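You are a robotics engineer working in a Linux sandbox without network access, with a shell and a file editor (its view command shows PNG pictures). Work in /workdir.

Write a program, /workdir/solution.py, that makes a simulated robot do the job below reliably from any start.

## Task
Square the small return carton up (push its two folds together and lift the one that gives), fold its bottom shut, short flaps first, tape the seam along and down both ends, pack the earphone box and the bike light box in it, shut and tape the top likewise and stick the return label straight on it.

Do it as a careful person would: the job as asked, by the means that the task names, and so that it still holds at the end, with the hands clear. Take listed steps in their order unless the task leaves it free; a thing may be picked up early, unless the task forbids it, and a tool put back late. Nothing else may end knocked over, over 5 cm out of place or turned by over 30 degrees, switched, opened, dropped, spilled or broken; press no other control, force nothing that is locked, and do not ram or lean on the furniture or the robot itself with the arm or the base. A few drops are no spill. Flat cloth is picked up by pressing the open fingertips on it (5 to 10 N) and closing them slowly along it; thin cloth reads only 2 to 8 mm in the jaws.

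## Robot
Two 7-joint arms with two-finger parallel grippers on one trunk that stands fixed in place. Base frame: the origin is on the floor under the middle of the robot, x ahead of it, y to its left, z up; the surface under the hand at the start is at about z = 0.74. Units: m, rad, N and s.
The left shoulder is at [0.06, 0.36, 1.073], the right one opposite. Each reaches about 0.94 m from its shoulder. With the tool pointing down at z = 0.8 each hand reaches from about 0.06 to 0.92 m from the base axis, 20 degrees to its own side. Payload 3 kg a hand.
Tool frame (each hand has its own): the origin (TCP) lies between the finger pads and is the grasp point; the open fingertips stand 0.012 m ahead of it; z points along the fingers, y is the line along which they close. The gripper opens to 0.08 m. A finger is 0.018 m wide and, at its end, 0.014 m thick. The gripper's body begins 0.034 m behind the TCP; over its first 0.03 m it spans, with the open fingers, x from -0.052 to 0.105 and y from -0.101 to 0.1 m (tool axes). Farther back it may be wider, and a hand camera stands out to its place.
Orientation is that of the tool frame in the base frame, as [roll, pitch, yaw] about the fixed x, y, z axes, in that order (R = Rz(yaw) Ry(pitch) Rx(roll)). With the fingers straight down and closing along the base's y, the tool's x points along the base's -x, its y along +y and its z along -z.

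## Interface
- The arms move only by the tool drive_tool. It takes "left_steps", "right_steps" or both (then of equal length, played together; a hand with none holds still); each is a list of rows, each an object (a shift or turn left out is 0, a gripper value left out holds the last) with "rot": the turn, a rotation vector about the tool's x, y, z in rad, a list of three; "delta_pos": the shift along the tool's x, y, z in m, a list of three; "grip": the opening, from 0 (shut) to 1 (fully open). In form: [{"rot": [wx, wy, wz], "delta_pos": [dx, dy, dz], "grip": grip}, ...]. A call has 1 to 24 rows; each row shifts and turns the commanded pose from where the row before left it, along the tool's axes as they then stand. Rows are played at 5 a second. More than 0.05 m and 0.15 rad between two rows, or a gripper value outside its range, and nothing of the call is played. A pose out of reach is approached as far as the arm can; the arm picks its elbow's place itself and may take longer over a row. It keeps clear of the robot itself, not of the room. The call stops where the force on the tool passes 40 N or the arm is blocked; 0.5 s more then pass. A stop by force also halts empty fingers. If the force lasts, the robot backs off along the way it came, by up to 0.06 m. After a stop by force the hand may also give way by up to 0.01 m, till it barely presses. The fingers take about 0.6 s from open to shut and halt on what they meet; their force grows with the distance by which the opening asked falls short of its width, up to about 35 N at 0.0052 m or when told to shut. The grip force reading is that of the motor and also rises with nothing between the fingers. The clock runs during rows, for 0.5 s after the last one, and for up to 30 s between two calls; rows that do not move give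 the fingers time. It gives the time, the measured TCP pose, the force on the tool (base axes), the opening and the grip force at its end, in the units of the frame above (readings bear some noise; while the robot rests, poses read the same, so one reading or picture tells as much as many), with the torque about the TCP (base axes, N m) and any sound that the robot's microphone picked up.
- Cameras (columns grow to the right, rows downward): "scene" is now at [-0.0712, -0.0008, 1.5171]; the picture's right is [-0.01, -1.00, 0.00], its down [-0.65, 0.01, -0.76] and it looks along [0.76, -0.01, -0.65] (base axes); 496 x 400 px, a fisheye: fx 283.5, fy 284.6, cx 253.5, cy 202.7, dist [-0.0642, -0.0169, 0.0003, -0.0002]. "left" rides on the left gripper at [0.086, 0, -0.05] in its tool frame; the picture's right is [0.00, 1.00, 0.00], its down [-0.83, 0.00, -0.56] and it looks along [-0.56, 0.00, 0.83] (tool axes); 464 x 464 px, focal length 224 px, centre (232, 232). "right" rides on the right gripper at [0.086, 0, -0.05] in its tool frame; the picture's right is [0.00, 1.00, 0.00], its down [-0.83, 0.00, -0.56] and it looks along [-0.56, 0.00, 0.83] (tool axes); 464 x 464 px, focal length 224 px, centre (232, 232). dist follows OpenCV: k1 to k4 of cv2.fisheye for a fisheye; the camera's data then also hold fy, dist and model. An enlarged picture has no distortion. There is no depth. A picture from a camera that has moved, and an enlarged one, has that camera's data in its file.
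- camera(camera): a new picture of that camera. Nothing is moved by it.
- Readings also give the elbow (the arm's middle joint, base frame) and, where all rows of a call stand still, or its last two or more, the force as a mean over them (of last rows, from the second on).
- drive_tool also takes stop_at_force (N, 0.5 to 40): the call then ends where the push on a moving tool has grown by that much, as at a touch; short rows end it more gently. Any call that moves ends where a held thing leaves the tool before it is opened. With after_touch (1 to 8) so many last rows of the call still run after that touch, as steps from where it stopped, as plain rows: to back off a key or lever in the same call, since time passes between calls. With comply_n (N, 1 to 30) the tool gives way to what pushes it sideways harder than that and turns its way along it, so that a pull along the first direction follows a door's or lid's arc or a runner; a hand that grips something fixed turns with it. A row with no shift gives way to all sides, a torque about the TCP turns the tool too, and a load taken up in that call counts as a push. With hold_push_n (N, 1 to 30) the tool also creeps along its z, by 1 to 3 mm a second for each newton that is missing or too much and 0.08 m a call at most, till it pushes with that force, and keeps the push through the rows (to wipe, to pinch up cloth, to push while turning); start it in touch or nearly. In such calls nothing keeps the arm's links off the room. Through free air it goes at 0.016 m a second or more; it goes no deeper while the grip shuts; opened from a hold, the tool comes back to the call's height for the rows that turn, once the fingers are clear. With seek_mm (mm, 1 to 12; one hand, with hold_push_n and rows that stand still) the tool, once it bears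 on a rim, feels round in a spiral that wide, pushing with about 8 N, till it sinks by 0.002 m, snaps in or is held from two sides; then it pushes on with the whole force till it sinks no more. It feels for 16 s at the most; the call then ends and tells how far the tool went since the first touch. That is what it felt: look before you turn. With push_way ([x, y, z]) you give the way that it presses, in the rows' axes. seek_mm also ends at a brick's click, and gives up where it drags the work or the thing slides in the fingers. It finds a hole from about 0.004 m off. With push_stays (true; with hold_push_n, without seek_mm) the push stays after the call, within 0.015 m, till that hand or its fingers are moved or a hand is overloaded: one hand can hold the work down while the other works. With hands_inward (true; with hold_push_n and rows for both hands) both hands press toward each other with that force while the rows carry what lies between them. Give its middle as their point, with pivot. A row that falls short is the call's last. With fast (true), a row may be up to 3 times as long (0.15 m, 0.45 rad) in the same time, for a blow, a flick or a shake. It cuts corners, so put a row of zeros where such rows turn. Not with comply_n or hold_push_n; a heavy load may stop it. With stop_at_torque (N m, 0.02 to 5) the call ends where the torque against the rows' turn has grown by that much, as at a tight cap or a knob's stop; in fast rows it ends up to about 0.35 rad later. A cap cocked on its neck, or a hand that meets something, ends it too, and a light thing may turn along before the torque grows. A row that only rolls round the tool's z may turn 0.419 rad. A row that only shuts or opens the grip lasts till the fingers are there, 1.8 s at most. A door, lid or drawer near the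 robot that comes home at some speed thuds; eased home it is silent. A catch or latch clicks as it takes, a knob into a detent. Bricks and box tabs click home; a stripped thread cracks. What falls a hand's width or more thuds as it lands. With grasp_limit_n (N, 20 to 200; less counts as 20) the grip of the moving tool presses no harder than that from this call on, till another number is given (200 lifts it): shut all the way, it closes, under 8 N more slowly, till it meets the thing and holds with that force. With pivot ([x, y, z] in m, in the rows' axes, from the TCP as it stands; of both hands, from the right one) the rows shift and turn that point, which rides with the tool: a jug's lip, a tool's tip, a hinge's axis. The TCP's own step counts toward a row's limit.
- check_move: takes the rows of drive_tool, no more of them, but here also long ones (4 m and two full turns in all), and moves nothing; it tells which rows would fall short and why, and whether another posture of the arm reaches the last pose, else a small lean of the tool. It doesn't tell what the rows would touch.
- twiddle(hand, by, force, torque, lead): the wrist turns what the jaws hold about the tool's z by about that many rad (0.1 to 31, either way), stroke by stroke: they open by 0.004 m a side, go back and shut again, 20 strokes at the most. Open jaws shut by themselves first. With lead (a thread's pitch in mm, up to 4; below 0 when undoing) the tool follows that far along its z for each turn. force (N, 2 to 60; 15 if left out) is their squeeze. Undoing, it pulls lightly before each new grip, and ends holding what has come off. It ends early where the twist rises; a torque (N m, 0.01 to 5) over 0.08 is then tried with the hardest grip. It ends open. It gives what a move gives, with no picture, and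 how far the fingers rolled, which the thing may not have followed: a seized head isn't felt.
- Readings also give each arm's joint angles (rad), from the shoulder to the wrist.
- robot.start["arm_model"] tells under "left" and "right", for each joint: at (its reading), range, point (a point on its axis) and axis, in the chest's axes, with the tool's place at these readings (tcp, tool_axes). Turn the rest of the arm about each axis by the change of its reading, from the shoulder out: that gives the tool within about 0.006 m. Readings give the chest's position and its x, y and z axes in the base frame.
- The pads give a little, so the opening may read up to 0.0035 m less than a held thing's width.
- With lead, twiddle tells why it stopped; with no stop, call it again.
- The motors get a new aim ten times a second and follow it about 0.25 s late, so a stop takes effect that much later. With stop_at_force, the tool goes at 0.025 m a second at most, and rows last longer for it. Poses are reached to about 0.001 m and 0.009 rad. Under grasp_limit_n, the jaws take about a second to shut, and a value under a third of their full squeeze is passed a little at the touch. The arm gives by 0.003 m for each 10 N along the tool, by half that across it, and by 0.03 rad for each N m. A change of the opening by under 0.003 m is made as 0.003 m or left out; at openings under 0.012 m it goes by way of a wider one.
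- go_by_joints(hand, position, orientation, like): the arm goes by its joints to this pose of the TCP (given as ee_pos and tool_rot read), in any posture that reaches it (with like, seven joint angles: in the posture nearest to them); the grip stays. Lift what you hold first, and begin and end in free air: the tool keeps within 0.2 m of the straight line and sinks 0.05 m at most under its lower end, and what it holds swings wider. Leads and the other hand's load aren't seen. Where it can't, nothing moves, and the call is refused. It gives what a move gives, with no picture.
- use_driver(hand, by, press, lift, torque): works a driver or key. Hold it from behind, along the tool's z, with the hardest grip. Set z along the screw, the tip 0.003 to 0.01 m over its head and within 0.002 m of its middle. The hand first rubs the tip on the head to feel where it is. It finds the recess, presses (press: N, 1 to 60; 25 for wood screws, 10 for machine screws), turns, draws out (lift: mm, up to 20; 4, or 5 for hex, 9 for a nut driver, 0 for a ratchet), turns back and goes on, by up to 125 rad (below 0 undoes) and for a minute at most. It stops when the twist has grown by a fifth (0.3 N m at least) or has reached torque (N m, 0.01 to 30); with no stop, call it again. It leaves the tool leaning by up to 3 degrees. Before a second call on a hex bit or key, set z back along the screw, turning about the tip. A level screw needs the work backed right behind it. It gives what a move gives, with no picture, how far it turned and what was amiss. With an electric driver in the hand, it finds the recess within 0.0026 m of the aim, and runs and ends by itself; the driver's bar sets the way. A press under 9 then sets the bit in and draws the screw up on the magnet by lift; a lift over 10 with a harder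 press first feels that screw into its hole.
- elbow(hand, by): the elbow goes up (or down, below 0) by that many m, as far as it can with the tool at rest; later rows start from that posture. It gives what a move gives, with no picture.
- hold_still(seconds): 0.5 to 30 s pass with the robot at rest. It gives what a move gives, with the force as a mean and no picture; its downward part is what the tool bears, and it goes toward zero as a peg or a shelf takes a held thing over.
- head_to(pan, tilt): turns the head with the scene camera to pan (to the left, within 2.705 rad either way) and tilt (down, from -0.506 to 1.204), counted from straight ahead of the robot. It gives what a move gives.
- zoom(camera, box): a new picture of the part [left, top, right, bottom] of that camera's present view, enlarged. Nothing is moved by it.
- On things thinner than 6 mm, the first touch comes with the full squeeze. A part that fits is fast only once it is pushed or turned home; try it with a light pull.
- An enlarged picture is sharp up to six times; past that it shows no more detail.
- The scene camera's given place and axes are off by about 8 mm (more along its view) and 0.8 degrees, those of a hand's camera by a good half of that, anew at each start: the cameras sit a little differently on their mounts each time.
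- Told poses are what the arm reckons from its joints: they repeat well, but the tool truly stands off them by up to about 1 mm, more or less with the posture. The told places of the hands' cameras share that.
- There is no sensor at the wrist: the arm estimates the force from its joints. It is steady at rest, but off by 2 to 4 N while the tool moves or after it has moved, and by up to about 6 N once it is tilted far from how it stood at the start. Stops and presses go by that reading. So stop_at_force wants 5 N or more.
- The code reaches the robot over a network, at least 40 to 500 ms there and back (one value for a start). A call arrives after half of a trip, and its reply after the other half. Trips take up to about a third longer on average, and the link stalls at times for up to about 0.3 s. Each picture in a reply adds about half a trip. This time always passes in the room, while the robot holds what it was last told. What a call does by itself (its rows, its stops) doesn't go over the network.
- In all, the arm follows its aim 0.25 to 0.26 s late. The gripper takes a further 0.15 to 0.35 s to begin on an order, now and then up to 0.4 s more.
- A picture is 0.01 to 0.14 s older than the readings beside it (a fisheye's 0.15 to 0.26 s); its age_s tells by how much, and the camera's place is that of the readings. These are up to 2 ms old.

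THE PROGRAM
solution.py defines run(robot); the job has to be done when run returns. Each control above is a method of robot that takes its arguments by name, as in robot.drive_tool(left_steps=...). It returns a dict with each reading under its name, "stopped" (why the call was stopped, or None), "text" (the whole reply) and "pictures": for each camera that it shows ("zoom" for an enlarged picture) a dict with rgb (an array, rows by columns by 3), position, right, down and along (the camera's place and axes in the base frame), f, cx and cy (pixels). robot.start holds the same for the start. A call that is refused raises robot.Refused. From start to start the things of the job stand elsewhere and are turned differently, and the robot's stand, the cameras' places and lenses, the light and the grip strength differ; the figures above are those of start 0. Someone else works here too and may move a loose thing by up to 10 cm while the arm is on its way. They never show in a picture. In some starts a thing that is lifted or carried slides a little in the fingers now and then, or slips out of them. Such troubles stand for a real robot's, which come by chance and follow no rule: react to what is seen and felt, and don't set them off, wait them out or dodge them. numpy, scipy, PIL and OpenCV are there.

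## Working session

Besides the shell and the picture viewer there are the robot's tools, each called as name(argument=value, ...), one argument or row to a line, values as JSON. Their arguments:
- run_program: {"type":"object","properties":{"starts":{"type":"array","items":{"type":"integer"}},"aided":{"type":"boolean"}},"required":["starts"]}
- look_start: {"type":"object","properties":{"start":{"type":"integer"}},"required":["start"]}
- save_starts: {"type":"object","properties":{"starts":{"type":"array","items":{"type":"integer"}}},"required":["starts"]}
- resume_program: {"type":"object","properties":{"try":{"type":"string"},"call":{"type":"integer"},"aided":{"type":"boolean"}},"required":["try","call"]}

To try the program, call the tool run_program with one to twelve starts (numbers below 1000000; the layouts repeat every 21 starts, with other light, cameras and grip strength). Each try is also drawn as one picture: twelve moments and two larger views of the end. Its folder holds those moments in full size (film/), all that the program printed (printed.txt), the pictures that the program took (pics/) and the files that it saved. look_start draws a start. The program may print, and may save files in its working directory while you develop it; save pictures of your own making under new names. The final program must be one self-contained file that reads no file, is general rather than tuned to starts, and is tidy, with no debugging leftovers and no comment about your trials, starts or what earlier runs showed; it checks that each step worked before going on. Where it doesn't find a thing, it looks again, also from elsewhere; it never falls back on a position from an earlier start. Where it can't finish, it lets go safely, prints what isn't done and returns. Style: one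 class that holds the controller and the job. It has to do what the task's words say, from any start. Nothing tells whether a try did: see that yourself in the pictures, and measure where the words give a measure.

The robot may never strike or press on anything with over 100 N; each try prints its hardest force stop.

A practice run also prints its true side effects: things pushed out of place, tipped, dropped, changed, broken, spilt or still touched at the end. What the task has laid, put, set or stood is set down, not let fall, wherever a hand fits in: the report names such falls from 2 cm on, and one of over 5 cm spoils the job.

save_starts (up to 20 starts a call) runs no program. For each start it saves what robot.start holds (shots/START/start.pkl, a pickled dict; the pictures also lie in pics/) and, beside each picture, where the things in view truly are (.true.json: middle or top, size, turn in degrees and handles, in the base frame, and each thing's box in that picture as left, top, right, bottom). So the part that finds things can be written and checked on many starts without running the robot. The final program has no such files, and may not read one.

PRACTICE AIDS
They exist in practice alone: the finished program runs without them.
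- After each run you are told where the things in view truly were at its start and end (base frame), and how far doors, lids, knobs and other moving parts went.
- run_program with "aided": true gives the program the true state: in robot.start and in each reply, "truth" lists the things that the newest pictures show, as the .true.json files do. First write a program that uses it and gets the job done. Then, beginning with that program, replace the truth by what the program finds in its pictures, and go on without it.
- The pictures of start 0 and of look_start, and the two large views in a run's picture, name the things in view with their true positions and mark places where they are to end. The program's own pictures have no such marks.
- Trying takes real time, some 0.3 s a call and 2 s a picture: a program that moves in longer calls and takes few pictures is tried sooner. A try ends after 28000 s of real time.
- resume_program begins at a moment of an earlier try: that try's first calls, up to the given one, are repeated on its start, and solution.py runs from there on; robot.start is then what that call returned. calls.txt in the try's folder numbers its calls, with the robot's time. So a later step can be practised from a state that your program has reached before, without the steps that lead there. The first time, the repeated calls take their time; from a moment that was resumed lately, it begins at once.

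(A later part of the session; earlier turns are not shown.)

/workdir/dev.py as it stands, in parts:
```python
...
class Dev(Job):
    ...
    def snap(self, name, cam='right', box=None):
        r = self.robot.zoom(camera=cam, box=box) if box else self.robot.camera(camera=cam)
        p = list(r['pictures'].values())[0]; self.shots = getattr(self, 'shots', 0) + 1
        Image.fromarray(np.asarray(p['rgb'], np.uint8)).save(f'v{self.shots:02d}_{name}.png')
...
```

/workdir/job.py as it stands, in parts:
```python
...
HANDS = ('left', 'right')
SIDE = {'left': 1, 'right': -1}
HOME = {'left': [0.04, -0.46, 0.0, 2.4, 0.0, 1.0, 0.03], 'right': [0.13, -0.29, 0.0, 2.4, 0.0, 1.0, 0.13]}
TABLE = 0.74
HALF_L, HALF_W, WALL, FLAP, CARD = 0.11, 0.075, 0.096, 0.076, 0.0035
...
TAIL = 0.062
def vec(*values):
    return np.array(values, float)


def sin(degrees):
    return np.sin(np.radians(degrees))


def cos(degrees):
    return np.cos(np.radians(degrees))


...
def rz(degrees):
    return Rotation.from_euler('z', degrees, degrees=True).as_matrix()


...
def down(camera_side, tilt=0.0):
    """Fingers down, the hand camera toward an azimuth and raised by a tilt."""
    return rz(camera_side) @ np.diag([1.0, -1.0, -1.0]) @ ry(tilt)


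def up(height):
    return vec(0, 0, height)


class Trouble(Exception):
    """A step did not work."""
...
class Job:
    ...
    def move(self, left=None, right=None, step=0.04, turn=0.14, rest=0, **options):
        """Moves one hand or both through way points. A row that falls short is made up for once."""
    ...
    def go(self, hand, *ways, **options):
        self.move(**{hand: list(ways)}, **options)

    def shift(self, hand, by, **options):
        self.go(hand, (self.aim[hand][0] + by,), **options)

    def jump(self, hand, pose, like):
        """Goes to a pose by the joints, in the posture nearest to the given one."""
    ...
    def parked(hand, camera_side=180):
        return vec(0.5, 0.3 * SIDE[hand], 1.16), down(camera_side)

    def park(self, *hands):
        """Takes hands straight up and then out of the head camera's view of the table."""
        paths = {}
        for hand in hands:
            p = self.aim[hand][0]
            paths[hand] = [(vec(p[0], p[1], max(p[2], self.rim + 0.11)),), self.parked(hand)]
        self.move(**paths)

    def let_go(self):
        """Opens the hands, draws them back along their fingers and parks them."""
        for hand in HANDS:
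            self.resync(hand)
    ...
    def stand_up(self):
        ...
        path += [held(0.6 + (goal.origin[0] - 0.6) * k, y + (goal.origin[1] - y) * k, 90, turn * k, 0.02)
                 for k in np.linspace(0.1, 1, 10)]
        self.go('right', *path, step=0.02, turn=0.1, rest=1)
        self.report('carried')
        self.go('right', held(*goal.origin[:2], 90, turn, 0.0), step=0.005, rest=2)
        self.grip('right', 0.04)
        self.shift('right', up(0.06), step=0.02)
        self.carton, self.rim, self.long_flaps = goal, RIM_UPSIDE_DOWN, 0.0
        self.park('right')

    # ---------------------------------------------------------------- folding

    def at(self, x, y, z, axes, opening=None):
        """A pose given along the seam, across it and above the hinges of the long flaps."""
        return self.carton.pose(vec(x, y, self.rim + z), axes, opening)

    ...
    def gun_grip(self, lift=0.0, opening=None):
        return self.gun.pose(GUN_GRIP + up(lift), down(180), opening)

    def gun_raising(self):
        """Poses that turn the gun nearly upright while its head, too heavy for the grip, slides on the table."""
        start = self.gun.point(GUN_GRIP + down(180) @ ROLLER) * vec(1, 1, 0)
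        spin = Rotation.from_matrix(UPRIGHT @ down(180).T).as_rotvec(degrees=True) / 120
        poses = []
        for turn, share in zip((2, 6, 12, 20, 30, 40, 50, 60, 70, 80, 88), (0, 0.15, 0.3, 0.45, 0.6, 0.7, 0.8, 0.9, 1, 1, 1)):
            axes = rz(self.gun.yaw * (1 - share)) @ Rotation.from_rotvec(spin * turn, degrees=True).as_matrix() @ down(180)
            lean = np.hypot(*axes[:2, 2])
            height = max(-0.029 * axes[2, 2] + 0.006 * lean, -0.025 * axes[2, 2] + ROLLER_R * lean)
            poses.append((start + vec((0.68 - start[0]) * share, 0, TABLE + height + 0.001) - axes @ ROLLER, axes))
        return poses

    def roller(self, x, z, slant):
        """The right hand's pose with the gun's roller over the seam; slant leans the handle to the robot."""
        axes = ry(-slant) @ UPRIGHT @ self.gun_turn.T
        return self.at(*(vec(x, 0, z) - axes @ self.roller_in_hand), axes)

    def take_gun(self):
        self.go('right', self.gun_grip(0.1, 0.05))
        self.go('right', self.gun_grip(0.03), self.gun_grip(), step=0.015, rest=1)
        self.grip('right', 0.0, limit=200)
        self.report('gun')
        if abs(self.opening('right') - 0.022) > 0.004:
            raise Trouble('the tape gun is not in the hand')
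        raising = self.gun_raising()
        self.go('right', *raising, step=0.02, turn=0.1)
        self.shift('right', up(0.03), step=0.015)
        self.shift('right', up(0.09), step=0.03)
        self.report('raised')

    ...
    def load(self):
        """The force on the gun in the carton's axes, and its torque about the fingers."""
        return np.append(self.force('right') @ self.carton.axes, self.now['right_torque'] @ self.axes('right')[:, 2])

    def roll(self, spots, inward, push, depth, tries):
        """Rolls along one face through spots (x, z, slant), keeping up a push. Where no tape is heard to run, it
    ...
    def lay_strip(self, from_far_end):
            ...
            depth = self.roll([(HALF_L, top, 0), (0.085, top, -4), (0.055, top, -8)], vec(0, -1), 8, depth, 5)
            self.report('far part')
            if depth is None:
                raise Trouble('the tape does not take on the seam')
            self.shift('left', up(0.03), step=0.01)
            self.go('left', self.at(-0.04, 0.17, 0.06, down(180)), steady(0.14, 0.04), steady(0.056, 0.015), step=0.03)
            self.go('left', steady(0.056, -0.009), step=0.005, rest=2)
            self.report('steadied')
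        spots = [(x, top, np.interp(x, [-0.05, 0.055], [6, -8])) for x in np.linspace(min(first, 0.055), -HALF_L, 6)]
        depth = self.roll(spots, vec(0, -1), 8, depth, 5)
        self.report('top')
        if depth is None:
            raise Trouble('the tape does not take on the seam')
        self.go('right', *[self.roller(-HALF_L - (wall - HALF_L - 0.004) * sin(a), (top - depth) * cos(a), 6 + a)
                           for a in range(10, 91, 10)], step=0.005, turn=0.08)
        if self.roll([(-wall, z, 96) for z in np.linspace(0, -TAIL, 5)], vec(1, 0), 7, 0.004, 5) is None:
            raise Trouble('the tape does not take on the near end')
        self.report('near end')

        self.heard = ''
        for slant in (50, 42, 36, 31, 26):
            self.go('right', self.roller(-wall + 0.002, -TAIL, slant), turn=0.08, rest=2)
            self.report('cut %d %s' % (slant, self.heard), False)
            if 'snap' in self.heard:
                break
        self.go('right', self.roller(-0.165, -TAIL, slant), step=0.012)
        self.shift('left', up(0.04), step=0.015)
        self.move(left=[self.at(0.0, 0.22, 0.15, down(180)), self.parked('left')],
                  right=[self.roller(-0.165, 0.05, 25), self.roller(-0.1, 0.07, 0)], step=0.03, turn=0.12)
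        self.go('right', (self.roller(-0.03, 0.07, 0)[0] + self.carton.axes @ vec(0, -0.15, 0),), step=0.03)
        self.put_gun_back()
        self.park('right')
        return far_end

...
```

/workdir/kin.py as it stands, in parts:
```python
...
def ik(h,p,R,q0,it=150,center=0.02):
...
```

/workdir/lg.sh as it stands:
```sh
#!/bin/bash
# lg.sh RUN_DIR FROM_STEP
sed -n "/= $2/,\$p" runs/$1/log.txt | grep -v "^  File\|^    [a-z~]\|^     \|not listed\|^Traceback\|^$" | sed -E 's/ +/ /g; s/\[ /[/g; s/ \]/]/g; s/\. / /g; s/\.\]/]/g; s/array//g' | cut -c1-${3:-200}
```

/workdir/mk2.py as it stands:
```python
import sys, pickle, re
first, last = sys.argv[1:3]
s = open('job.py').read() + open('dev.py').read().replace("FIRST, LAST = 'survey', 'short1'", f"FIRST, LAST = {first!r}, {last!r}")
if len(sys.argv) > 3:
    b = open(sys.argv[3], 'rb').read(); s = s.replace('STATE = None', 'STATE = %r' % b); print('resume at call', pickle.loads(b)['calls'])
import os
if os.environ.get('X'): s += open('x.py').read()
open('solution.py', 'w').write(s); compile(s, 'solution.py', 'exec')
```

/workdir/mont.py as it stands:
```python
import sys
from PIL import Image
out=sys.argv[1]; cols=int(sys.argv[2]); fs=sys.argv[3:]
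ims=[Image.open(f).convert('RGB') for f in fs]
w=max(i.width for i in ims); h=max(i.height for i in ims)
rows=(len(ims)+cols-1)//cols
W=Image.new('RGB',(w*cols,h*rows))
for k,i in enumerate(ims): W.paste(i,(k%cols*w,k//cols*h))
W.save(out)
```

```bash
cd /workdir && ./lg.sh 052_start4 tape1 | cut -c1-190
```

```text
===== tape1 call 125 clock 212.6
carton [0.6328 0.0765 0] -17.5 moved [-1.2 -1.4]
[221 #131] gun: l e[1.9 -2 6.6] F[-3 0 16] w78.0 r e[0.1 1.4 0.2] F[3 -2 -0] w22.1 T[-0.3 0.23 -0.12] | bb=90.3 fb=90.3 lb=90 lw=87.8 rb=90 | d[-0.5 -0.1] 0.0 in[0.635, 0.076, 0.906]
[229 #135] raised: l e[1.9 -1.8 6.6] F[-4 1 17] w78.0 r e[-2.3 1.3 -0.4] F[-0 -2 -5] w22.1 T[-0.07 0.22 -0.07] | bb=90.3 fb=90.3 lb=90 lw=87.8 rb=90 | d[-0.3 -0.1] 0.0 in[0.635, 0.076, 0.906
[233 #137] over: l e[1.9 -2.1 6.6] F[-3 1 17] w78.0 r e[-1.9 1.3 -0.4] F[1 -2 -4] w22.1 T[-0.03 -0 -0.19] | bb=90.3 fb=90.3 lb=90 lw=87.8 rb=90 | d[-0.4 -0.2] 0.0 in[0.635, 0.075, 0.906]
[236 #139] press 0.0030 8.5: l e[2 -1.7 6.6] F[-3 1 16] w78.0 r e[-2.3 1.7 4.9] F[3 -2 5] w22.1 T[0.23 0.42 0.2]
[238 #140] roll [0.085 0.014 -4] 0.0030 11.9 heard: rip: l e[2 -1.7 6.6] F[-3 1 16] w78.0 r e[-2.4 1.8 5.3] F[2 -2 8] w22.1 T[0.1 -0.15 0.19]
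[240 #141] roll [0.055 0.014 -8] 0.0020 9.3 heard: rip: l e[2 -1.7 6.6] F[-3 1 16] w78.0 r e[-2.4 1.9 4] F[2 -2 6] w22.1 T[0.25 0.13 0.3]
[240 #141] far part: l e[2 -1.7 6.6] F[-3 1 16] w78.0 r e[-2.4 1.9 4] F[2 -2 6] w22.1 T[0.25 0.13 0.3] | bb=90.3 fb=90.3 lb=90 lw=87.8 rb=90 | d[-0.1 0] 0.0 in[0.636, 0.076, 0.906]
[247 #145] steadied: l e[1.1 -1.5 6.1] F[-3 -2 20] w80.1 r e[-2.6 2.1 3.6] F[2 -3 4] w22.1 T[0.17 0.09 0.36] | bb=90.3 fb=90.3 lb=90 lw=87.8 rb=90 | d[0.7 0.4] 0.0 in[0.636, 0.076, 0.906]
[248 #148] press 0.0017 7.9: l e[1.1 -1.5 6.1] F[-3 -3 20] w80.1 r e[-2.6 2.1 3.3] F[2 -3 4] w22.1 T[0.18 0.08 0.37]
[252 #149] roll [0.022 0.014 -3.6] 0.0017 9.4 heard: rip, rip: l e[1.2 -1.2 6] F[-4 -1 21] w80.1 r e[-1.8 2 3.3] F[2 -1 6] w22.1 T[0.15 -0.19 0.13]
[255 #150] roll [-0.011 0.014 0.8] 0.0013 7.3 heard: rip: l e[1.2 -1.3 6] F[-4 -1 21] w80.1 r e[-2.9 1.2 3.2] F[2 -0 4] w22.1 T[0.27 0.29 0.11]
[258 #151] roll [-0.044 0.014 5.2] 0.0015 9.9 heard: rip, rip: l e[1.3 -1.4 6] F[-4 -1 21] w80.1 r e[-2.3 1 3.8] F[2 -0 6] w22.1 T[0.14 0.06 -0.05]
[261 #152] roll [-0.077 0.014 6] 0.0010 12.3 heard: rip: l e[1.3 -1.4 6] F[-4 -1 20] w80.1 r e[-2.5 1.2 3.3] F[2 -3 9] w22.1 T[0.19 -0.29 -0.08]
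[263 #153] roll [-0.11 0.014 6] 0.0000 9.5 heard: rip: l e[1.3 -1.4 6] F[-4 -1 21] w80.1 r e[-2.3 1.3 2.3] F[1 -3 6] w22.1 T[0.12 0 -0.07]
[263 #153] top: l e[1.3 -1.4 6] F[-4 -1 21] w80.1 r e[-2.3 1.3 2.3] F[1 -3 6] w22.1 T[0.12 0 -0.07] | bb=90.3 fb=90.3 lb=90 lw=87.8 rb=90 | d[0.7 0.4] 0.0 in[0.636, 0.076, 0.906]
[281 #158] press 0.0040 6.7: l e[2.7 -1.5 5.9] F[0 -2 20] w80.1 r e[-3.9 0.4 -2.7] F[-6 -1 -4] w24.2 T[-0.04 -0.01 0.52]
[283 #159] roll [-0.124 -0.016 96] 0.0040 6.7 heard: rip: l e[2.7 -1.6 5.9] F[1 -2 20] w80.1 r e[-3.9 0.8 -3.3] F[-6 -2 -3] w24.2 T[0.03 0.04 0.52]
[285 #160] roll [-0.124 -0.031 96] 0.0041 7.3 : l e[2.8 -1.6 5.9] F[1 -2 20] w80.1 r e[-3.9 0.4 -3.1] F[-7 -3 -2] w24.2 T[0.03 0.06 0.27]
[290 #163] roll [-0.124 -0.031 96] 0.0061 8.7 : l e[3 -1.5 5.9] F[2 -2 19] w80.1 r e[-5.4 0.3 -3.2] F[-8 -1 -2] w24.2 T[0.15 0.01 0.4]
[295 #166] roll [-0.124 -0.031 96] 0.0081 8.8 : l e[3.3 -1.4 6] F[4 -2 19] w80.1 r e[-6.2 0.3 -3.8] F[-8 -1 -2] w24.2 T[0.02 0.13 0.31]
[300 #169] roll [-0.124 -0.031 96] 0.0101 12.4 : l e[3.6 -0.9 5.9] F[5 -2 19] w80.1 r e[-7.2 0.7 -3.6] F[-12 -3 -1] w24.2 T[0.19 0.08 0.28]
[305 #172] roll [-0.124 -0.031 96] 0.0121 14.2 : l e[4.1 -0.8 5.9] F[7 -2 19] w80.1 r e[-8.1 1.3 -4.7] F[-14 -3 -1] w24.2 T[0.25 0.01 0.5]
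<run_path>.Trouble: the tape does not take on the near end
[305 #172] failed: l e[4.1 -0.8 5.9] F[7 -2 19] w80.1 r e[-8.1 1.3 -4.7] F[-14 -3 -1] w24.2 T[0.25 0.01 0.5] | bb=90.2 fb=90.3 lb=90 lw=87.9 rb=90 | d[6.4 0.1] 2.4 in[0.641, 0.074, 0.906]
```

View /workdir/runs/052_start4/film.png

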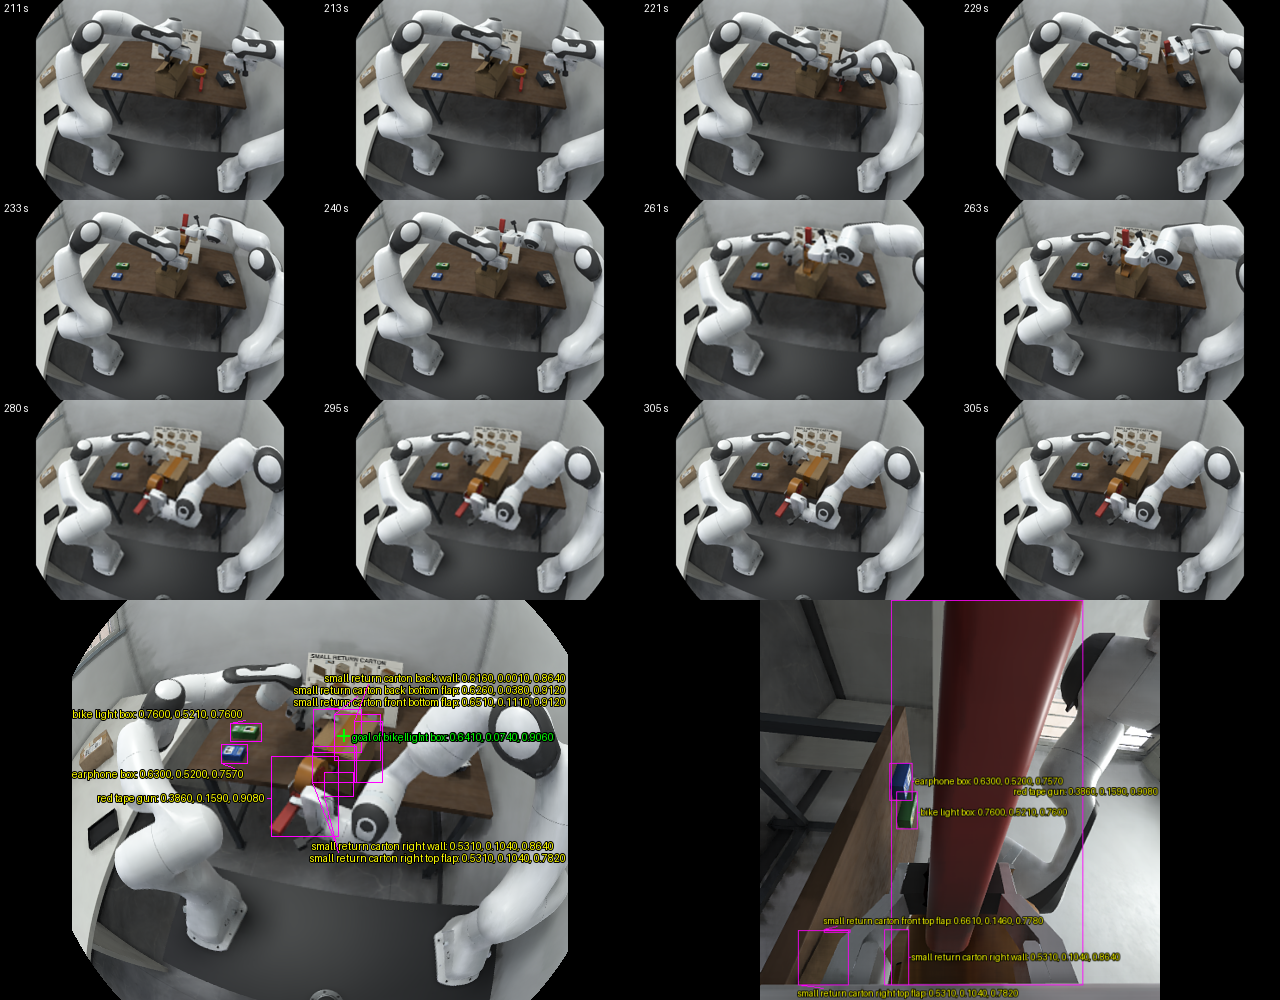

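```bash
cd /workdir && python3 - <<'E'
s=open('job.py').read()
s=s.replace("(top - depth) * cos(a), 6 + a)","(top - depth) * cos(a), np.interp(a, [0, 30, 90], [6, 52, 110]))")
s=s.replace('''        if self.roll([(-wall, z, 96) for z in np.linspace(0, -TAIL, 5)], vec(1, 0), 7, 0.004, 5) is None:
            raise Trouble('the tape does not take on the near end')
''','''        self.report('round')
        depth = self.roll([(-wall, z, 110) for z in (0.0, -0.015, -0.03)], vec(1, 0), 8, 0.004, 2)
        if depth is None:
            self.report('NO TAKE'); depth = 0.005
        for z in (-0.036, -0.042, -0.048, -0.054, -0.06, -0.066):
            self.heard = ''
            self.go('right', self.roller(-wall + depth, z, 110), step=0.005, rest=3)
            self.report('tail %g %s' % (z, self.heard), False)
''')
open('job.py','w').write(s)
E
cat > x.py <<'E'

class X(Dev):
    def report(self, what, look=True):
        super().report(what, look)
        if what in ('near end','gun back') or what.startswith('cut 36'): self.snap(what[:4], 'scene', [190, 110, 340, 260])
        if what in ('near end','gun back') or what.startswith('cut 36'): self.snap(what[:4])
        if what in ('pushed round','clamped','half turned','set down'): self.snap('round', 'scene', [130, 60, 390, 320])
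def run(robot): X(robot).run()
E
X=1 python3 mk2.py tape1 turn runs/046_start4/after_long1.pkl
```

```text
resume at call 124
```

resume_program(
  try="046_start4",
  call=124,
  aided=true,
)

```text
start 4: the program ran to its end; ended at 392 s after 95 calls; force stops 0; side effects: rt carton back bottom is still touched; rt gun is still touched; picture: runs/053_start4/film.png
truly, at the start (base frame, m): small return carton middle [0.655, 0.216, 0.742], turned -69.0 degrees; earphone box middle [0.607, 0.414, 0.757], turned -32.0 degrees; small return carton inside top [0.615, 0.2, 0.818], turned -69.0 degrees; bike light box middle [0.798, 0.469, 0.76], turned -116.0 degrees; return label middle [0.718, -0.36, 0.815], turned -64.0 degrees; small return carton back bottom flap middle [0.629, 0.045, 0.751], turned to 0.0 degrees (shut 90.0, open 0.0); small return carton right bottom flap middle [0.646, 0.013, 0.744], turned to -0.0 degrees (shut 90.0, open 0.0); small return carton back wall middle [0.709, 0.076, 0.751], turned to 178.0 degrees (shut 90.0, open 0.0); red tape gun middle [0.738, -0.129, 0.769], turned -5.0 degrees; small return carton front bottom flap middle [0.574, 0.184, 0.742], turned to 0.0 degrees (shut 90.0, open 0.0); small return carton left bottom flap middle [0.565, 0.218, 0.748], turned to 0.0 degrees (shut 90.0, open 0.0); small return carton left wall middle [0.642, 0.248, 0.748], turned to 2.0 degrees (shut 90.0, open 0.0); small return carton back top flap middle [0.79, 0.108, 0.751], turned to 0.0 degrees (shut 90.0, open 0.0); label feeder middle [0.748, -0.346, 0.777], turned -64.0 degrees; small return carton left top flap middle [0.719, 0.278, 0.748], turned to 0.0 degrees (shut 90.0, open 0.0)
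truly, at the end (base frame, m): small return carton middle [0.623, 0.001, 0.864], turned -15.0 degrees; earphone box middle [0.63, 0.52, 0.757], turned 0.0 degrees; small return carton inside top [0.643, 0.075, 0.906], turned -15.0 degrees; bike light box middle [0.76, 0.521, 0.76], turned 180.0 degrees; return label middle [0.718, -0.36, 0.815], turned -64.0 degrees; small return carton back wall middle [0.668, 0.148, 0.864], turned to 92.1 degrees (shut 90.0, open 0.0); small return carton back bottom flap middle [0.658, 0.111, 0.912], turned to 90.2 degrees (shut 90.0, open 0.0); red tape gun middle [0.647, -0.112, 0.888], turned -31.0 degrees; small return carton right bottom flap middle [0.717, 0.057, 0.908], turned to 89.9 degrees (shut 90.0, open 0.0); small return carton back top flap middle [0.668, 0.148, 0.778], turned to 0.1 degrees (shut 90.0, open 0.0); small return carton right wall middle [0.753, 0.046, 0.864], turned to 87.9 degrees (shut 90.0, open 0.0); small return carton front bottom flap middle [0.633, 0.038, 0.912], turned to 90.2 degrees (shut 90.0, open 0.0); small return carton left bottom flap middle [0.574, 0.092, 0.908], turned to 89.9 degrees (shut 90.0, open 0.0); small return carton left wall middle [0.537, 0.103, 0.864], turned to 87.9 degrees (shut 90.0, open 0.0); small return carton front top flap middle [0.623, 0.001, 0.778], turned to 0.7 degrees (shut 90.0, open 0.0); small return carton left top flap middle [0.537, 0.103, 0.782], turned to -0.0 degrees (shut 90.0, open 0.0)
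truly, parts that move: small return carton back bottom flap turns from 90 (shut) to 0 (open) degrees: 0 at the start, 0 to 90.3 on the way, 90.2 at the end; small return carton right bottom flap turns from 90 (shut) to 0 (open) degrees: -0 at the start, -0 to 90 on the way, 89.9 at the end; small return carton back wall turns from 90 (shut) to 0 (open) degrees: 178 at the start, 92.1 to 178 on the way, 92.1 at the end; small return carton front bottom flap turns from 90 (shut) to 0 (open) degrees: 0 at the start, 0 to 90.3 on the way, 90.2 at the end; small return carton left bottom flap turns from 90 (shut) to 0 (open) degrees: 0 at the start, 0 to 90 on the way, 89.9 at the end; small return carton left wall turns from 90 (shut) to 0 (open) degrees: 2 at the start, 2 to 87.9 on the way, 87.9 at the end; small return carton back top flap turns from 90 (shut) to 0 (open) degrees: 0 at the start, -0.1 to 1 on the way, 0.1 at the end; small return carton left top flap turns from 90 (shut) to 0 (open) degrees: 0 at the start, 0 to 0 on the way, -0 at the end
FAILED in tape1 Trouble('stopped in row 20 (right hand): the arm was blocked (forearm on something outside); the commanded pose is now the measured one')
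```

```bash
cd /workdir && ./lg.sh 053_start4 tape1 | sed -n '/top:/,$p' | sed -E 's/ in\[.*//' | cut -c1-190
```

```text
[263 #152] top: l e[1.5 -0.7 6] F[-3 -2 20] w80.1 r e[-3 0.8 -1.5] F[-1 -2 2] w22.1 T[0.16 0.06 0.5] | bb=90.3 fb=90.3 lb=90 lw=87.8 rb=90 | d[0.9 1.2] 0.0
[281 #157] round: l e[3.7 -0.1 6] F[5 -2 18] w80.1 r e[-6.5 0.9 -1.9] F[-10 -1 -3] w24.2 T[0.05 0.18 0.25] | bb=90.3 fb=90.3 ft=3.3 lb=90 lw=87.8 rb=90 | d[5.7 0.9] 2.4
[282 #159] press 0.0040 10.2: l e[3.7 -0.1 6] F[5 -2 18] w80.1 r e[-6.5 0.9 -1.8] F[-10 -1 -3] w24.2 T[0.05 0.17 0.24]
[284 #160] roll [-0.124 -0.015 110] 0.0040 6.7 : l e[3.7 -0.1 6] F[4 -2 18] w80.1 r e[-4.1 0.2 -1.9] F[-6 -2 -3] w22.6 T[0.04 0.16 0.06]
[289 #163] roll [-0.124 -0.015 110] 0.0060 4.8 : l e[3.6 -0.1 6] F[4 -2 18] w80.1 r e[-4.1 0.1 -1.5] F[-4 -3 -2] w22.1 T[0.06 0.2 0.02]
[289 #163] NO TAKE: l e[3.6 -0.1 6] F[4 -2 18] w80.1 r e[-4.1 0.1 -1.5] F[-4 -3 -2] w22.1 T[0.06 0.2 0.02] | bb=90.3 fb=90.3 ft=3.3 lb=90 lw=87.9 rb=90 | d[5.7 0.9] 2.4
[291 #165] tail -0.036 heard: rip: l e[3.6 -0.1 6] F[4 -2 18] w80.1 r e[-3.2 0.8 -2] F[-2 -2 -3] w22.1 T[-0.08 0.3 -0.11]
[293 #166] tail -0.042 : l e[3.6 -0.1 6] F[4 -2 18] w80.1 r e[-3 0.2 -1.5] F[-3 -1 -3] w22.1 T[-0.18 0.13 0.04]
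[294 #167] tail -0.048 heard: rip: l e[3.6 -0.1 6] F[4 -2 18] w80.1 r e[-3.2 0.5 -1.3] F[-5 -2 -3] w22.1 T[-0.02 0.11 -0.09]
[296 #168] tail -0.054 : l e[3.6 -0.1 6] F[4 -2 18] w80.1 r e[-3.2 0.6 -0.8] F[-5 -2 -3] w22.1 T[0.04 0 -0.04]
[297 #169] tail -0.06 : l e[3.6 -0.1 6] F[4 -2 18] w80.1 r e[-3.1 0.6 -1.9] F[-3 -2 -3] w22.1 T[-0.01 0.09 0.01]
[299 #170] tail -0.066 : l e[3.6 -0.1 5.9] F[4 -2 18] w80.1 r e[-3.2 0.2 -1.8] F[-3 -4 -3] w22.1 T[-0.02 0.13 -0.03]
[299 #170] near end: l e[3.6 -0.1 5.9] F[4 -2 18] w80.1 r e[-3.2 0.2 -1.8] F[-3 -4 -3] w22.1 T[-0.02 0.13 -0.03] | bb=90.2 fb=90.3 ft=3.3 lb=90 lw=87.9 rb=90 | d[5.7 0.9] 2.4
[303 #174] cut 50 : l e[3.9 0.2 6] F[4 -0 18] w80.1 r e[-1.9 0.4 -1.2] F[0 -3 -3] w23.7 T[0.07 0.16 0.35]
[305 #175] cut 42 : l e[3.6 0.1 6] F[3 0 18] w80.1 r e[-1.4 0.9 -0.5] F[-1 -2 -4] w23.7 T[0.02 -0.09 0.19]
[306 #176] cut 36 : l e[3.6 0.1 6] F[3 0 18] w80.1 r e[-1.3 0.9 -0.9] F[0 -2 -4] w23.7 T[0.01 -0 0.13]
[308 #179] cut 31 : l e[3.6 0 6] F[3 0 18] w80.1 r e[-1.5 0.1 -1.2] F[-0 -3 -5] w23.7 T[-0.04 0.08 0.16]
[309 #180] cut 26 : l e[3.6 0.1 6] F[4 0 18] w80.1 r e[-4.6 2 1.1] F[-8 -5 3] w23.7 T[-0.06 0.15 0.39]
[326 #186] gun back: l e[1.7 0 -2.6] F[1 -0 -1] w79.8 r e[1.1 4 4.2] F[2 1 5] w22.1 T[-0.06 0.29 -0.03] | bb=90.2 fb=90.3 lb=90 lw=87.9 rb=90 | d[18 -0.3] 7.1
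carton [0.6504 0.0712 0] -10.4 moved [18.5 0.3]
[348 #197] pushed round: l e[1.2 -0.7 -1.6] F[0 0 -0] w0.0 r e[-0.5 1.4 -1.3] F[0 -3 -2] w0.0 | bb=90.2 fb=90.3 lb=90 lw=87.9 rb=90 | d[-3.1 0.7] -2.4
carton [0.6475 0.0735 0] -102.8 moved [-1.7 -3.3]
[368 #206] pushed round: l e[1.1 0 -1.2] F[0 1 -0] w0.0 r e[-0.6 -0.5 -0.1] F[3 -1 1] w0.0 | bb=90.2 fb=90.2 lb=89.9 lw=87.9 rb=89.9
carton [0.6455 0.0745 0] -15.0 moved [-2.2 0.5]
[387 #216] gun: l e[1.8 0.5 6.2] F[-6 -1 16] w80.1 r e[0.3 0.8 0.1] F[2 -2 1] w22.1 T[-0.05 0.22 -0.11] | bb=90.2 fb=90.2 lb=89.9 lw=87.9 rb=89.9 | d[-0.5 0.2] -0.0
 !! 218 stopped in row 20 (right hand): the arm was blocked (forearm on something outside); the commanded pose is now the measured one
~~~~~~~~~~~~^^
<run_path>.Trouble: stopped in row 20 (right hand): the arm was blocked (forearm on something outside); the commanded pose is now the measured one
[392 #218] failed: l e[2 0.8 6.5] F[-2 -1 3] w80.1 r e[0 0 0] F[-0 -1 -5] w22.1 T[-0.09 0.21 0.14] | bb=90.2 fb=90.2 lb=89.9 lw=87.9 rb=89.9 | d[-0.4 -0.3] -0.0
```

```bash
cd /workdir && ls runs/053_start4/v*; python3 mont.py tmp/m.png 4 runs/053_start4/v0*.png; grep -n "heard\|^###\|right_elbow" runs/053_start4/text.txt | sed -n '/### 152/,$p' | grep -B2 "heard" | grep -v elbow | cut -c1-100| head -40;  awk '/^###/{c=$2} /right_elbow/{e=$0} /right_joint/{j=$0} /^chest pos/{print c,e,j}' runs/053_start4/text.txt | sed -n '3,10p;55,100p' | cut -c1-150
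```

```text
runs/053_start4/v01_near.png
runs/053_start4/v02_near.png
runs/053_start4/v03_cut .png
runs/053_start4/v04_cut .png
runs/053_start4/v05_gun .png
runs/053_start4/v06_gun .png
runs/053_start4/v07_round.png
runs/053_start4/v08_round.png
505:### 152 drive_tool {'right_steps': 10} 
529:heard: rip
--
576:### 156 drive_tool {'right_steps': 20} 
598:heard: rip
--
693:### 162 drive_tool {'right_steps': 5} 
715:heard: rip
--
742:### 165 drive_tool {'right_steps': 8} 
766:heard: rip
--
791:### 167 drive_tool {'right_steps': 5} 
815:heard: rip
--
1062:### 183 drive_tool {'left_steps': 16, 'right_steps': 16} 
1085:heard: snap
128 right_elbow: [0.071, -0.3644, 1.3989] right_joint angles: [0.211, -0.223, -0.077, 2.374, -0.024, 0.995, 0.148]
129 right_elbow: [0.292, -0.2791, 1.2879] right_joint angles: [0.333, 0.595, 0.005, 1.758, -0.007, 0.789, 0.424]
130 right_elbow: [0.327, -0.2669, 1.2371] right_joint angles: [0.333, 0.789, 0.005, 1.721, -0.009, 0.628, 0.424]
131 right_elbow: [0.327, -0.2669, 1.2371] right_joint angles: [0.333, 0.789, 0.003, 1.721, -0.009, 0.628, 0.426]
133 right_elbow: [0.307, -0.3841, 1.2851] right_joint angles: [-0.213, 0.621, 0.358, 1.784, 1.021, 1.311, 0.546]
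134 right_elbow: [0.2961, -0.3829, 1.2979] right_joint angles: [-0.223, 0.569, 0.365, 1.792, 1.028, 1.337, 0.581]
135 right_elbow: [0.2621, -0.3789, 1.3291] right_joint angles: [-0.246, 0.426, 0.379, 1.78, 1.044, 1.424, 0.702]
137 right_elbow: [0.3192, -0.319, 1.2681] right_joint angles: [0.01, 0.698, 0.482, 1.368, 1.653, 0.827, 1.126]
197 right_elbow: [0.2451, -0.295, 1.334] right_joint angles: [0.199, 0.396, 0.335, 2.066, 0.049, 0.613, -1.107]
200 right_elbow: [0.1931, -0.3099, 1.3673] right_joint angles: [0.148, 0.204, 0.368, 2.037, 0.113, 0.833, -1.14]
201 right_elbow: [0.0219, -0.3379, 1.3972] right_joint angles: [-0.11, -0.374, 0.213, 2.229, 0.08, 1.274, 0.065]
203 right_elbow: [0.325, -0.2743, 1.244] right_joint angles: [0.197, 0.782, 0.405, 1.162, -0.14, 1.159, -1.044]
204 right_elbow: [0.341, -0.2709, 1.213] right_joint angles: [0.204, 0.89, 0.379, 1.243, -0.162, 0.976, -1.049]
205 right_elbow: [0.2959, -0.303, 1.2908] right_joint angles: [0.096, 0.6, 0.429, 1.763, -0.119, 0.747, -1.042]
206 right_elbow: [0.2621, -0.297, 1.322] right_joint angles: [0.126, 0.468, 0.471, 1.991, -0.096, 0.637, -0.956]
209 right_elbow: [0.2119, -0.31, 1.3579] right_joint angles: [0.054, 0.276, 0.532, 1.969, 0.012, 0.84, -1.018]
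210 right_elbow: [0.0219, -0.3251, 1.396] right_joint angles: [-0.23, -0.38, 0.312, 2.22, 0.122, 1.292, 0.023]
212 right_elbow: [0.0231, -0.3248, 1.3961] right_joint angles: [-0.23, -0.38, 0.312, 2.22, 0.122, 1.292, 0.021]
213 right_elbow: [0.0221, -0.325, 1.396] right_joint angles: [-0.23, -0.38, 0.312, 2.22, 0.122, 1.292, 0.021]
214 right_elbow: [0.3139, -0.3299, 1.2761] right_joint angles: [-0.005, 0.661, 0.387, 1.709, -0.318, 0.831, 0.586]
215 right_elbow: [0.3468, -0.3189, 1.2229] right_joint angles: [0.052, 0.848, 0.314, 1.665, -0.372, 0.684, 0.618]
216 right_elbow: [0.3468, -0.3189, 1.2229] right_joint angles: [0.056, 0.848, 0.311, 1.663, -0.37, 0.688, 0.625]
218 right_elbow: [0.3009, -0.428, 1.282] right_joint angles: [-0.511, 0.681, 0.792, 1.897, 0.632, 1.058, 0.621]
```

View /workdir/tmp/m.png

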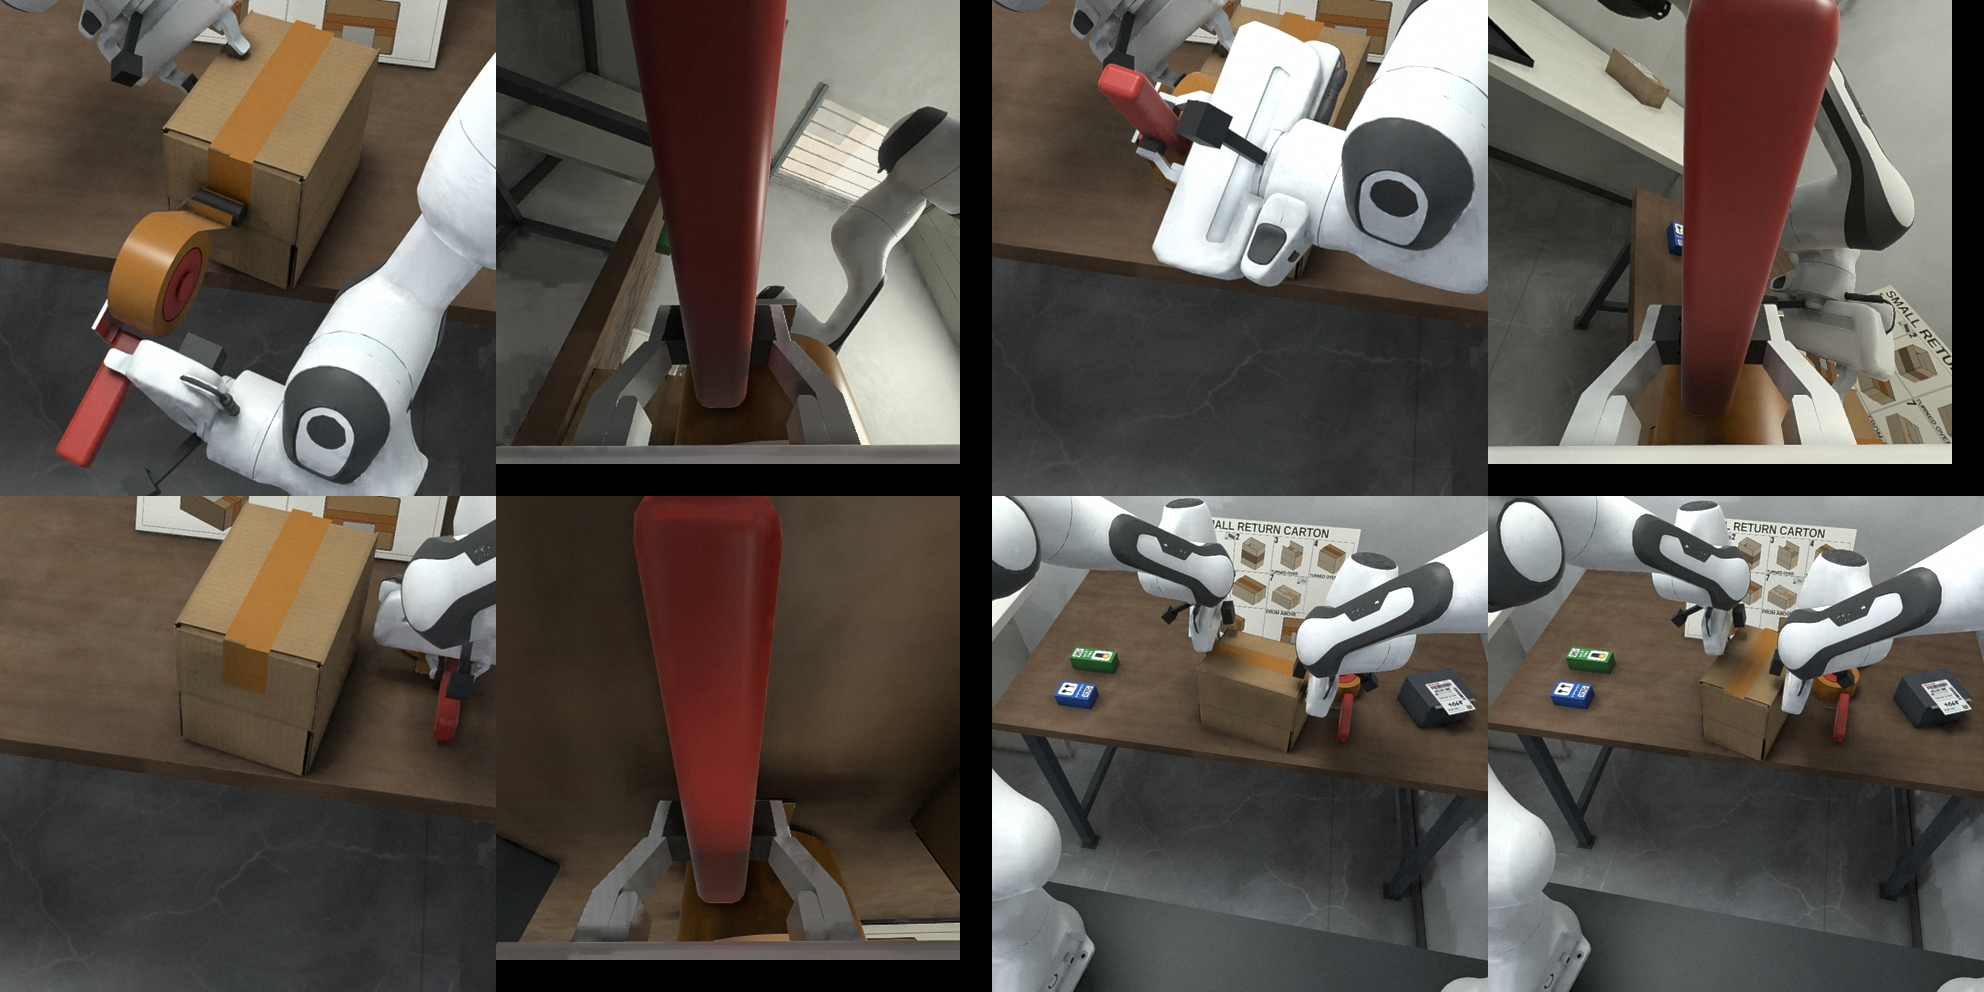

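```bash
cd /workdir
python3 - <<'E'
s=open('job.py').read()
a=s.index("        self.go('right', *[self.roller(-HALF_L - (wall - HALF_L - 0.004)")
b=s.index("        self.go('right', (self.roller(-0.03, 0.07, 0)[0]")
s=s[:a]+'''        self.go('right', *[self.roller(-HALF_L - 0.021 * sin(a), 0.02 * cos(a), 6 + a * 104 / 90) for a in range(0, 91, 10)],
                step=0.005, rest=3)
        self.idle_load = self.load()
        self.report('round')
        depth = self.roll([(-wall, z, 110) for z in (0.002, -0.02, -0.04)], vec(1, 0), 6.5, depth, 3)
        if depth is None:
            raise Trouble('the tape does not take on the near end')
        self.heard = ''
        self.go('right', self.roller(-wall + depth, -TAIL, 110), step=0.005, rest=3)
        self.report('near end ' + self.heard)

        self.heard = ''
        for slant in (70, 55, 50, 45, 40, 35, 30):
            self.go('right', self.roller(-wall + depth - 0.002, -TAIL + 0.004, slant), rest=2)
            self.report('cut %d %s' % (slant, self.heard), False)
            if 'snap' in self.heard:
                break
        self.go('right', self.roller(-0.15, -TAIL + 0.004, 45), step=0.012)
        for x in (0.17, 0.19, 0.21, 0.23):
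            if 'snap' in self.heard:
                break
            self.go('right', self.roller(-x, -TAIL + 0.004, 45), step=0.012, rest=2)
            self.report('away %g %s' % (x, self.heard), False)
        self.go('right', self.roller(-0.18, 0.05, 25), step=0.03)
        self.shift('left', up(0.04), step=0.015)
        self.move(left=[self.at(0.0, 0.22, 0.15, down(180)), self.parked('left')], right=self.roller(-0.1, 0.07, 0), step=0.03, turn=0.12)
'''+s[b:]
s=s.replace("np.linspace(min(first, 0.055), -HALF_L, 6)]","np.linspace(min(first, 0.055), -HALF_L + 0.004, 6 if from_far_end else 3)]")
s=s.replace('''            paths[hand] = [(vec(p[0], p[1], max(p[2], self.rim + 0.11)),), self.parked(hand)]
        self.move(**paths)
''','''            paths[hand] = [(vec(p[0], p[1], max(p[2], self.rim + 0.11)),), self.parked(hand)]
        self.move(**paths)
        for hand in hands:
            if abs(self.now[hand + '_joint angles'][2] - HOME[hand][2]) > 0.15:
                self.jump(hand, self.parked(hand), HOME[hand])
''')
s=s.replace("'right': [0.13, -0.29, 0.0, 2.4, 0.0, 1.0, 0.13]}","'right': [0.33, -0.37, -0.17, 2.25, -0.06, 1.27, 0.18]}")
s=s.replace("'left': [0.04, -0.46, 0.0, 2.4, 0.0, 1.0, 0.03]","'left': [-0.13, -0.36, 0.0, 2.25, 0.0, 1.27, -0.13]")
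s=s.replace("axes = rz(self.gun.yaw * (1 - share)) @","axes = rz(self.gun.yaw * (1 - share) - 0.45 * max(0, turn - 50)) @")
s=s.replace("        self.go('right', self.gun_grip(0.1, 0.05))\n","        self.park('right')\n        self.go('right', self.gun_grip(0.1, 0.05))\n")
open('job.py','w').write(s)
E
cat > tmp/k6.py <<'E'
import sys; sys.path.insert(0,'/workdir')
import kin, numpy as np
from job import *
np.set_printoptions(precision=2,suppress=True)
for h in HANDS: print(kin.ik(h,*Job.parked(h),HOME[h]))
E
python3 tmp/k6.py; X=1 python3 mk2.py tape1 turn runs/046_start4/after_long1.pkl
```

```text
(array([-0.04, -0.37,  0.15,  2.22,  0.06,  1.28,  0.09]), np.float64(6.190139040069623e-14), np.float64(0.812254273279764))
(array([ 0.33, -0.37, -0.17,  2.22, -0.06,  1.28,  0.19]), np.float64(2.9237489362475804e-16), np.float64(0.812459572133545))
resume at call 124
```

resume_program(
  try="046_start4",
  call=124,
  aided=true,
)

```text
start 4: the program ran to its end; ended at 309 s after 51 calls; force stops 0; side effects: rt carton front bottom is still touched; rt gun is still touched; picture: runs/054_start4/film.png
truly, at the start (base frame, m): small return carton middle [0.655, 0.216, 0.742], turned -69.0 degrees; earphone box middle [0.607, 0.414, 0.757], turned -32.0 degrees; small return carton inside top [0.615, 0.2, 0.818], turned -69.0 degrees; bike light box middle [0.798, 0.469, 0.76], turned -116.0 degrees; return label middle [0.718, -0.36, 0.815], turned -64.0 degrees; small return carton back bottom flap middle [0.629, 0.045, 0.751], turned to 0.0 degrees (shut 90.0, open 0.0); small return carton right bottom flap middle [0.646, 0.013, 0.744], turned to -0.0 degrees (shut 90.0, open 0.0); small return carton back wall middle [0.709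, 0.076, 0.751], turned to 178.0 degrees (shut 90.0, open 0.0); red tape gun middle [0.738, -0.129, 0.769], turned -5.0 degrees; small return carton front bottom flap middle [0.574, 0.184, 0.742], turned to 0.0 degrees (shut 90.0, open 0.0); small return carton left bottom flap middle [0.565, 0.218, 0.748], turned to 0.0 degrees (shut 90.0, open 0.0); small return carton left wall middle [0.642, 0.248, 0.748], turned to 2.0 degrees (shut 90.0, open 0.0); small return carton back top flap middle [0.79, 0.108, 0.751], turned to 0.0 degrees (shut 90.0, open 0.0); label feeder middle [0.748, -0.346, 0.777], turned -64.0 degrees; small return carton left top flap middle [0.719, 0.278, 0.748], turned to 0.0 degrees (shut 90.0, open 0.0)
truly, at the end (base frame, m): small return carton middle [0.659, 0.149, 0.864], turned 163.0 degrees; earphone box middle [0.63, 0.52, 0.757], turned 0.0 degrees; small return carton inside top [0.637, 0.075, 0.906], turned 163.0 degrees; bike light box middle [0.76, 0.521, 0.76], turned 180.0 degrees; return label middle [0.718, -0.36, 0.815], turned -64.0 degrees; small return carton front bottom flap middle [0.648, 0.112, 0.912], turned to 90.3 degrees (shut 90.0, open 0.0); red tape gun middle [0.381, 0.161, 0.899], turned -16.0 degrees; small return carton left bottom flap middle [0.705, 0.056, 0.908], turned to 90.0 degrees (shut 90.0, open 0.0); small return carton front top flap middle [0.659, 0.148, 0.778], turned to 1.4 degrees (shut 90.0, open 0.0); small return carton left wall middle [0.741, 0.043, 0.864], turned to 87.8 degrees (shut 90.0, open 0.0); small return carton back bottom flap middle [0.62, 0.04, 0.912], turned to 90.3 degrees (shut 90.0, open 0.0); small return carton right bottom flap middle [0.563, 0.096, 0.908],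 turned to 90.0 degrees (shut 90.0, open 0.0); small return carton left top flap middle [0.741, 0.043, 0.782], turned to -0.0 degrees (shut 90.0, open 0.0); small return carton right wall middle [0.527, 0.109, 0.864], turned to 87.8 degrees (shut 90.0, open 0.0); small return carton back wall middle [0.609, 0.003, 0.864], turned to 92.2 degrees (shut 90.0, open 0.0); small return carton right top flap middle [0.527, 0.109, 0.782], turned to 0.0 degrees (shut 90.0, open 0.0)
truly, parts that move: small return carton back bottom flap turns from 90 (shut) to 0 (open) degrees: 0 at the start, 0 to 90.3 on the way, 90.3 at the end; small return carton right bottom flap turns from 90 (shut) to 0 (open) degrees: -0 at the start, -0 to 90 on the way, 90 at the end; small return carton back wall turns from 90 (shut) to 0 (open) degrees: 178 at the start, 92.1 to 178 on the way, 92.2 at the end; small return carton front bottom flap turns from 90 (shut) to 0 (open) degrees: 0 at the start, 0 to 90.3 on the way, 90.3 at the end; small return carton left bottom flap turns from 90 (shut) to 0 (open) degrees: 0 at the start, 0 to 90 on the way, 90 at the end; small return carton left wall turns from 90 (shut) to 0 (open) degrees: 2 at the start, 2 to 87.9 on the way, 87.8 at the end; small return carton back top flap turns from 90 (shut) to 0 (open) degrees: 0 at the start, 0 to 1.2 on the way, 1 at the end; small return carton left top flap turns from 90 (shut) to 0 (open) degrees: 0 at the start, 0 to 0 on the way, -0 at the end
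FAILED in tape1 Trouble('the tape does not take on the near end')
```

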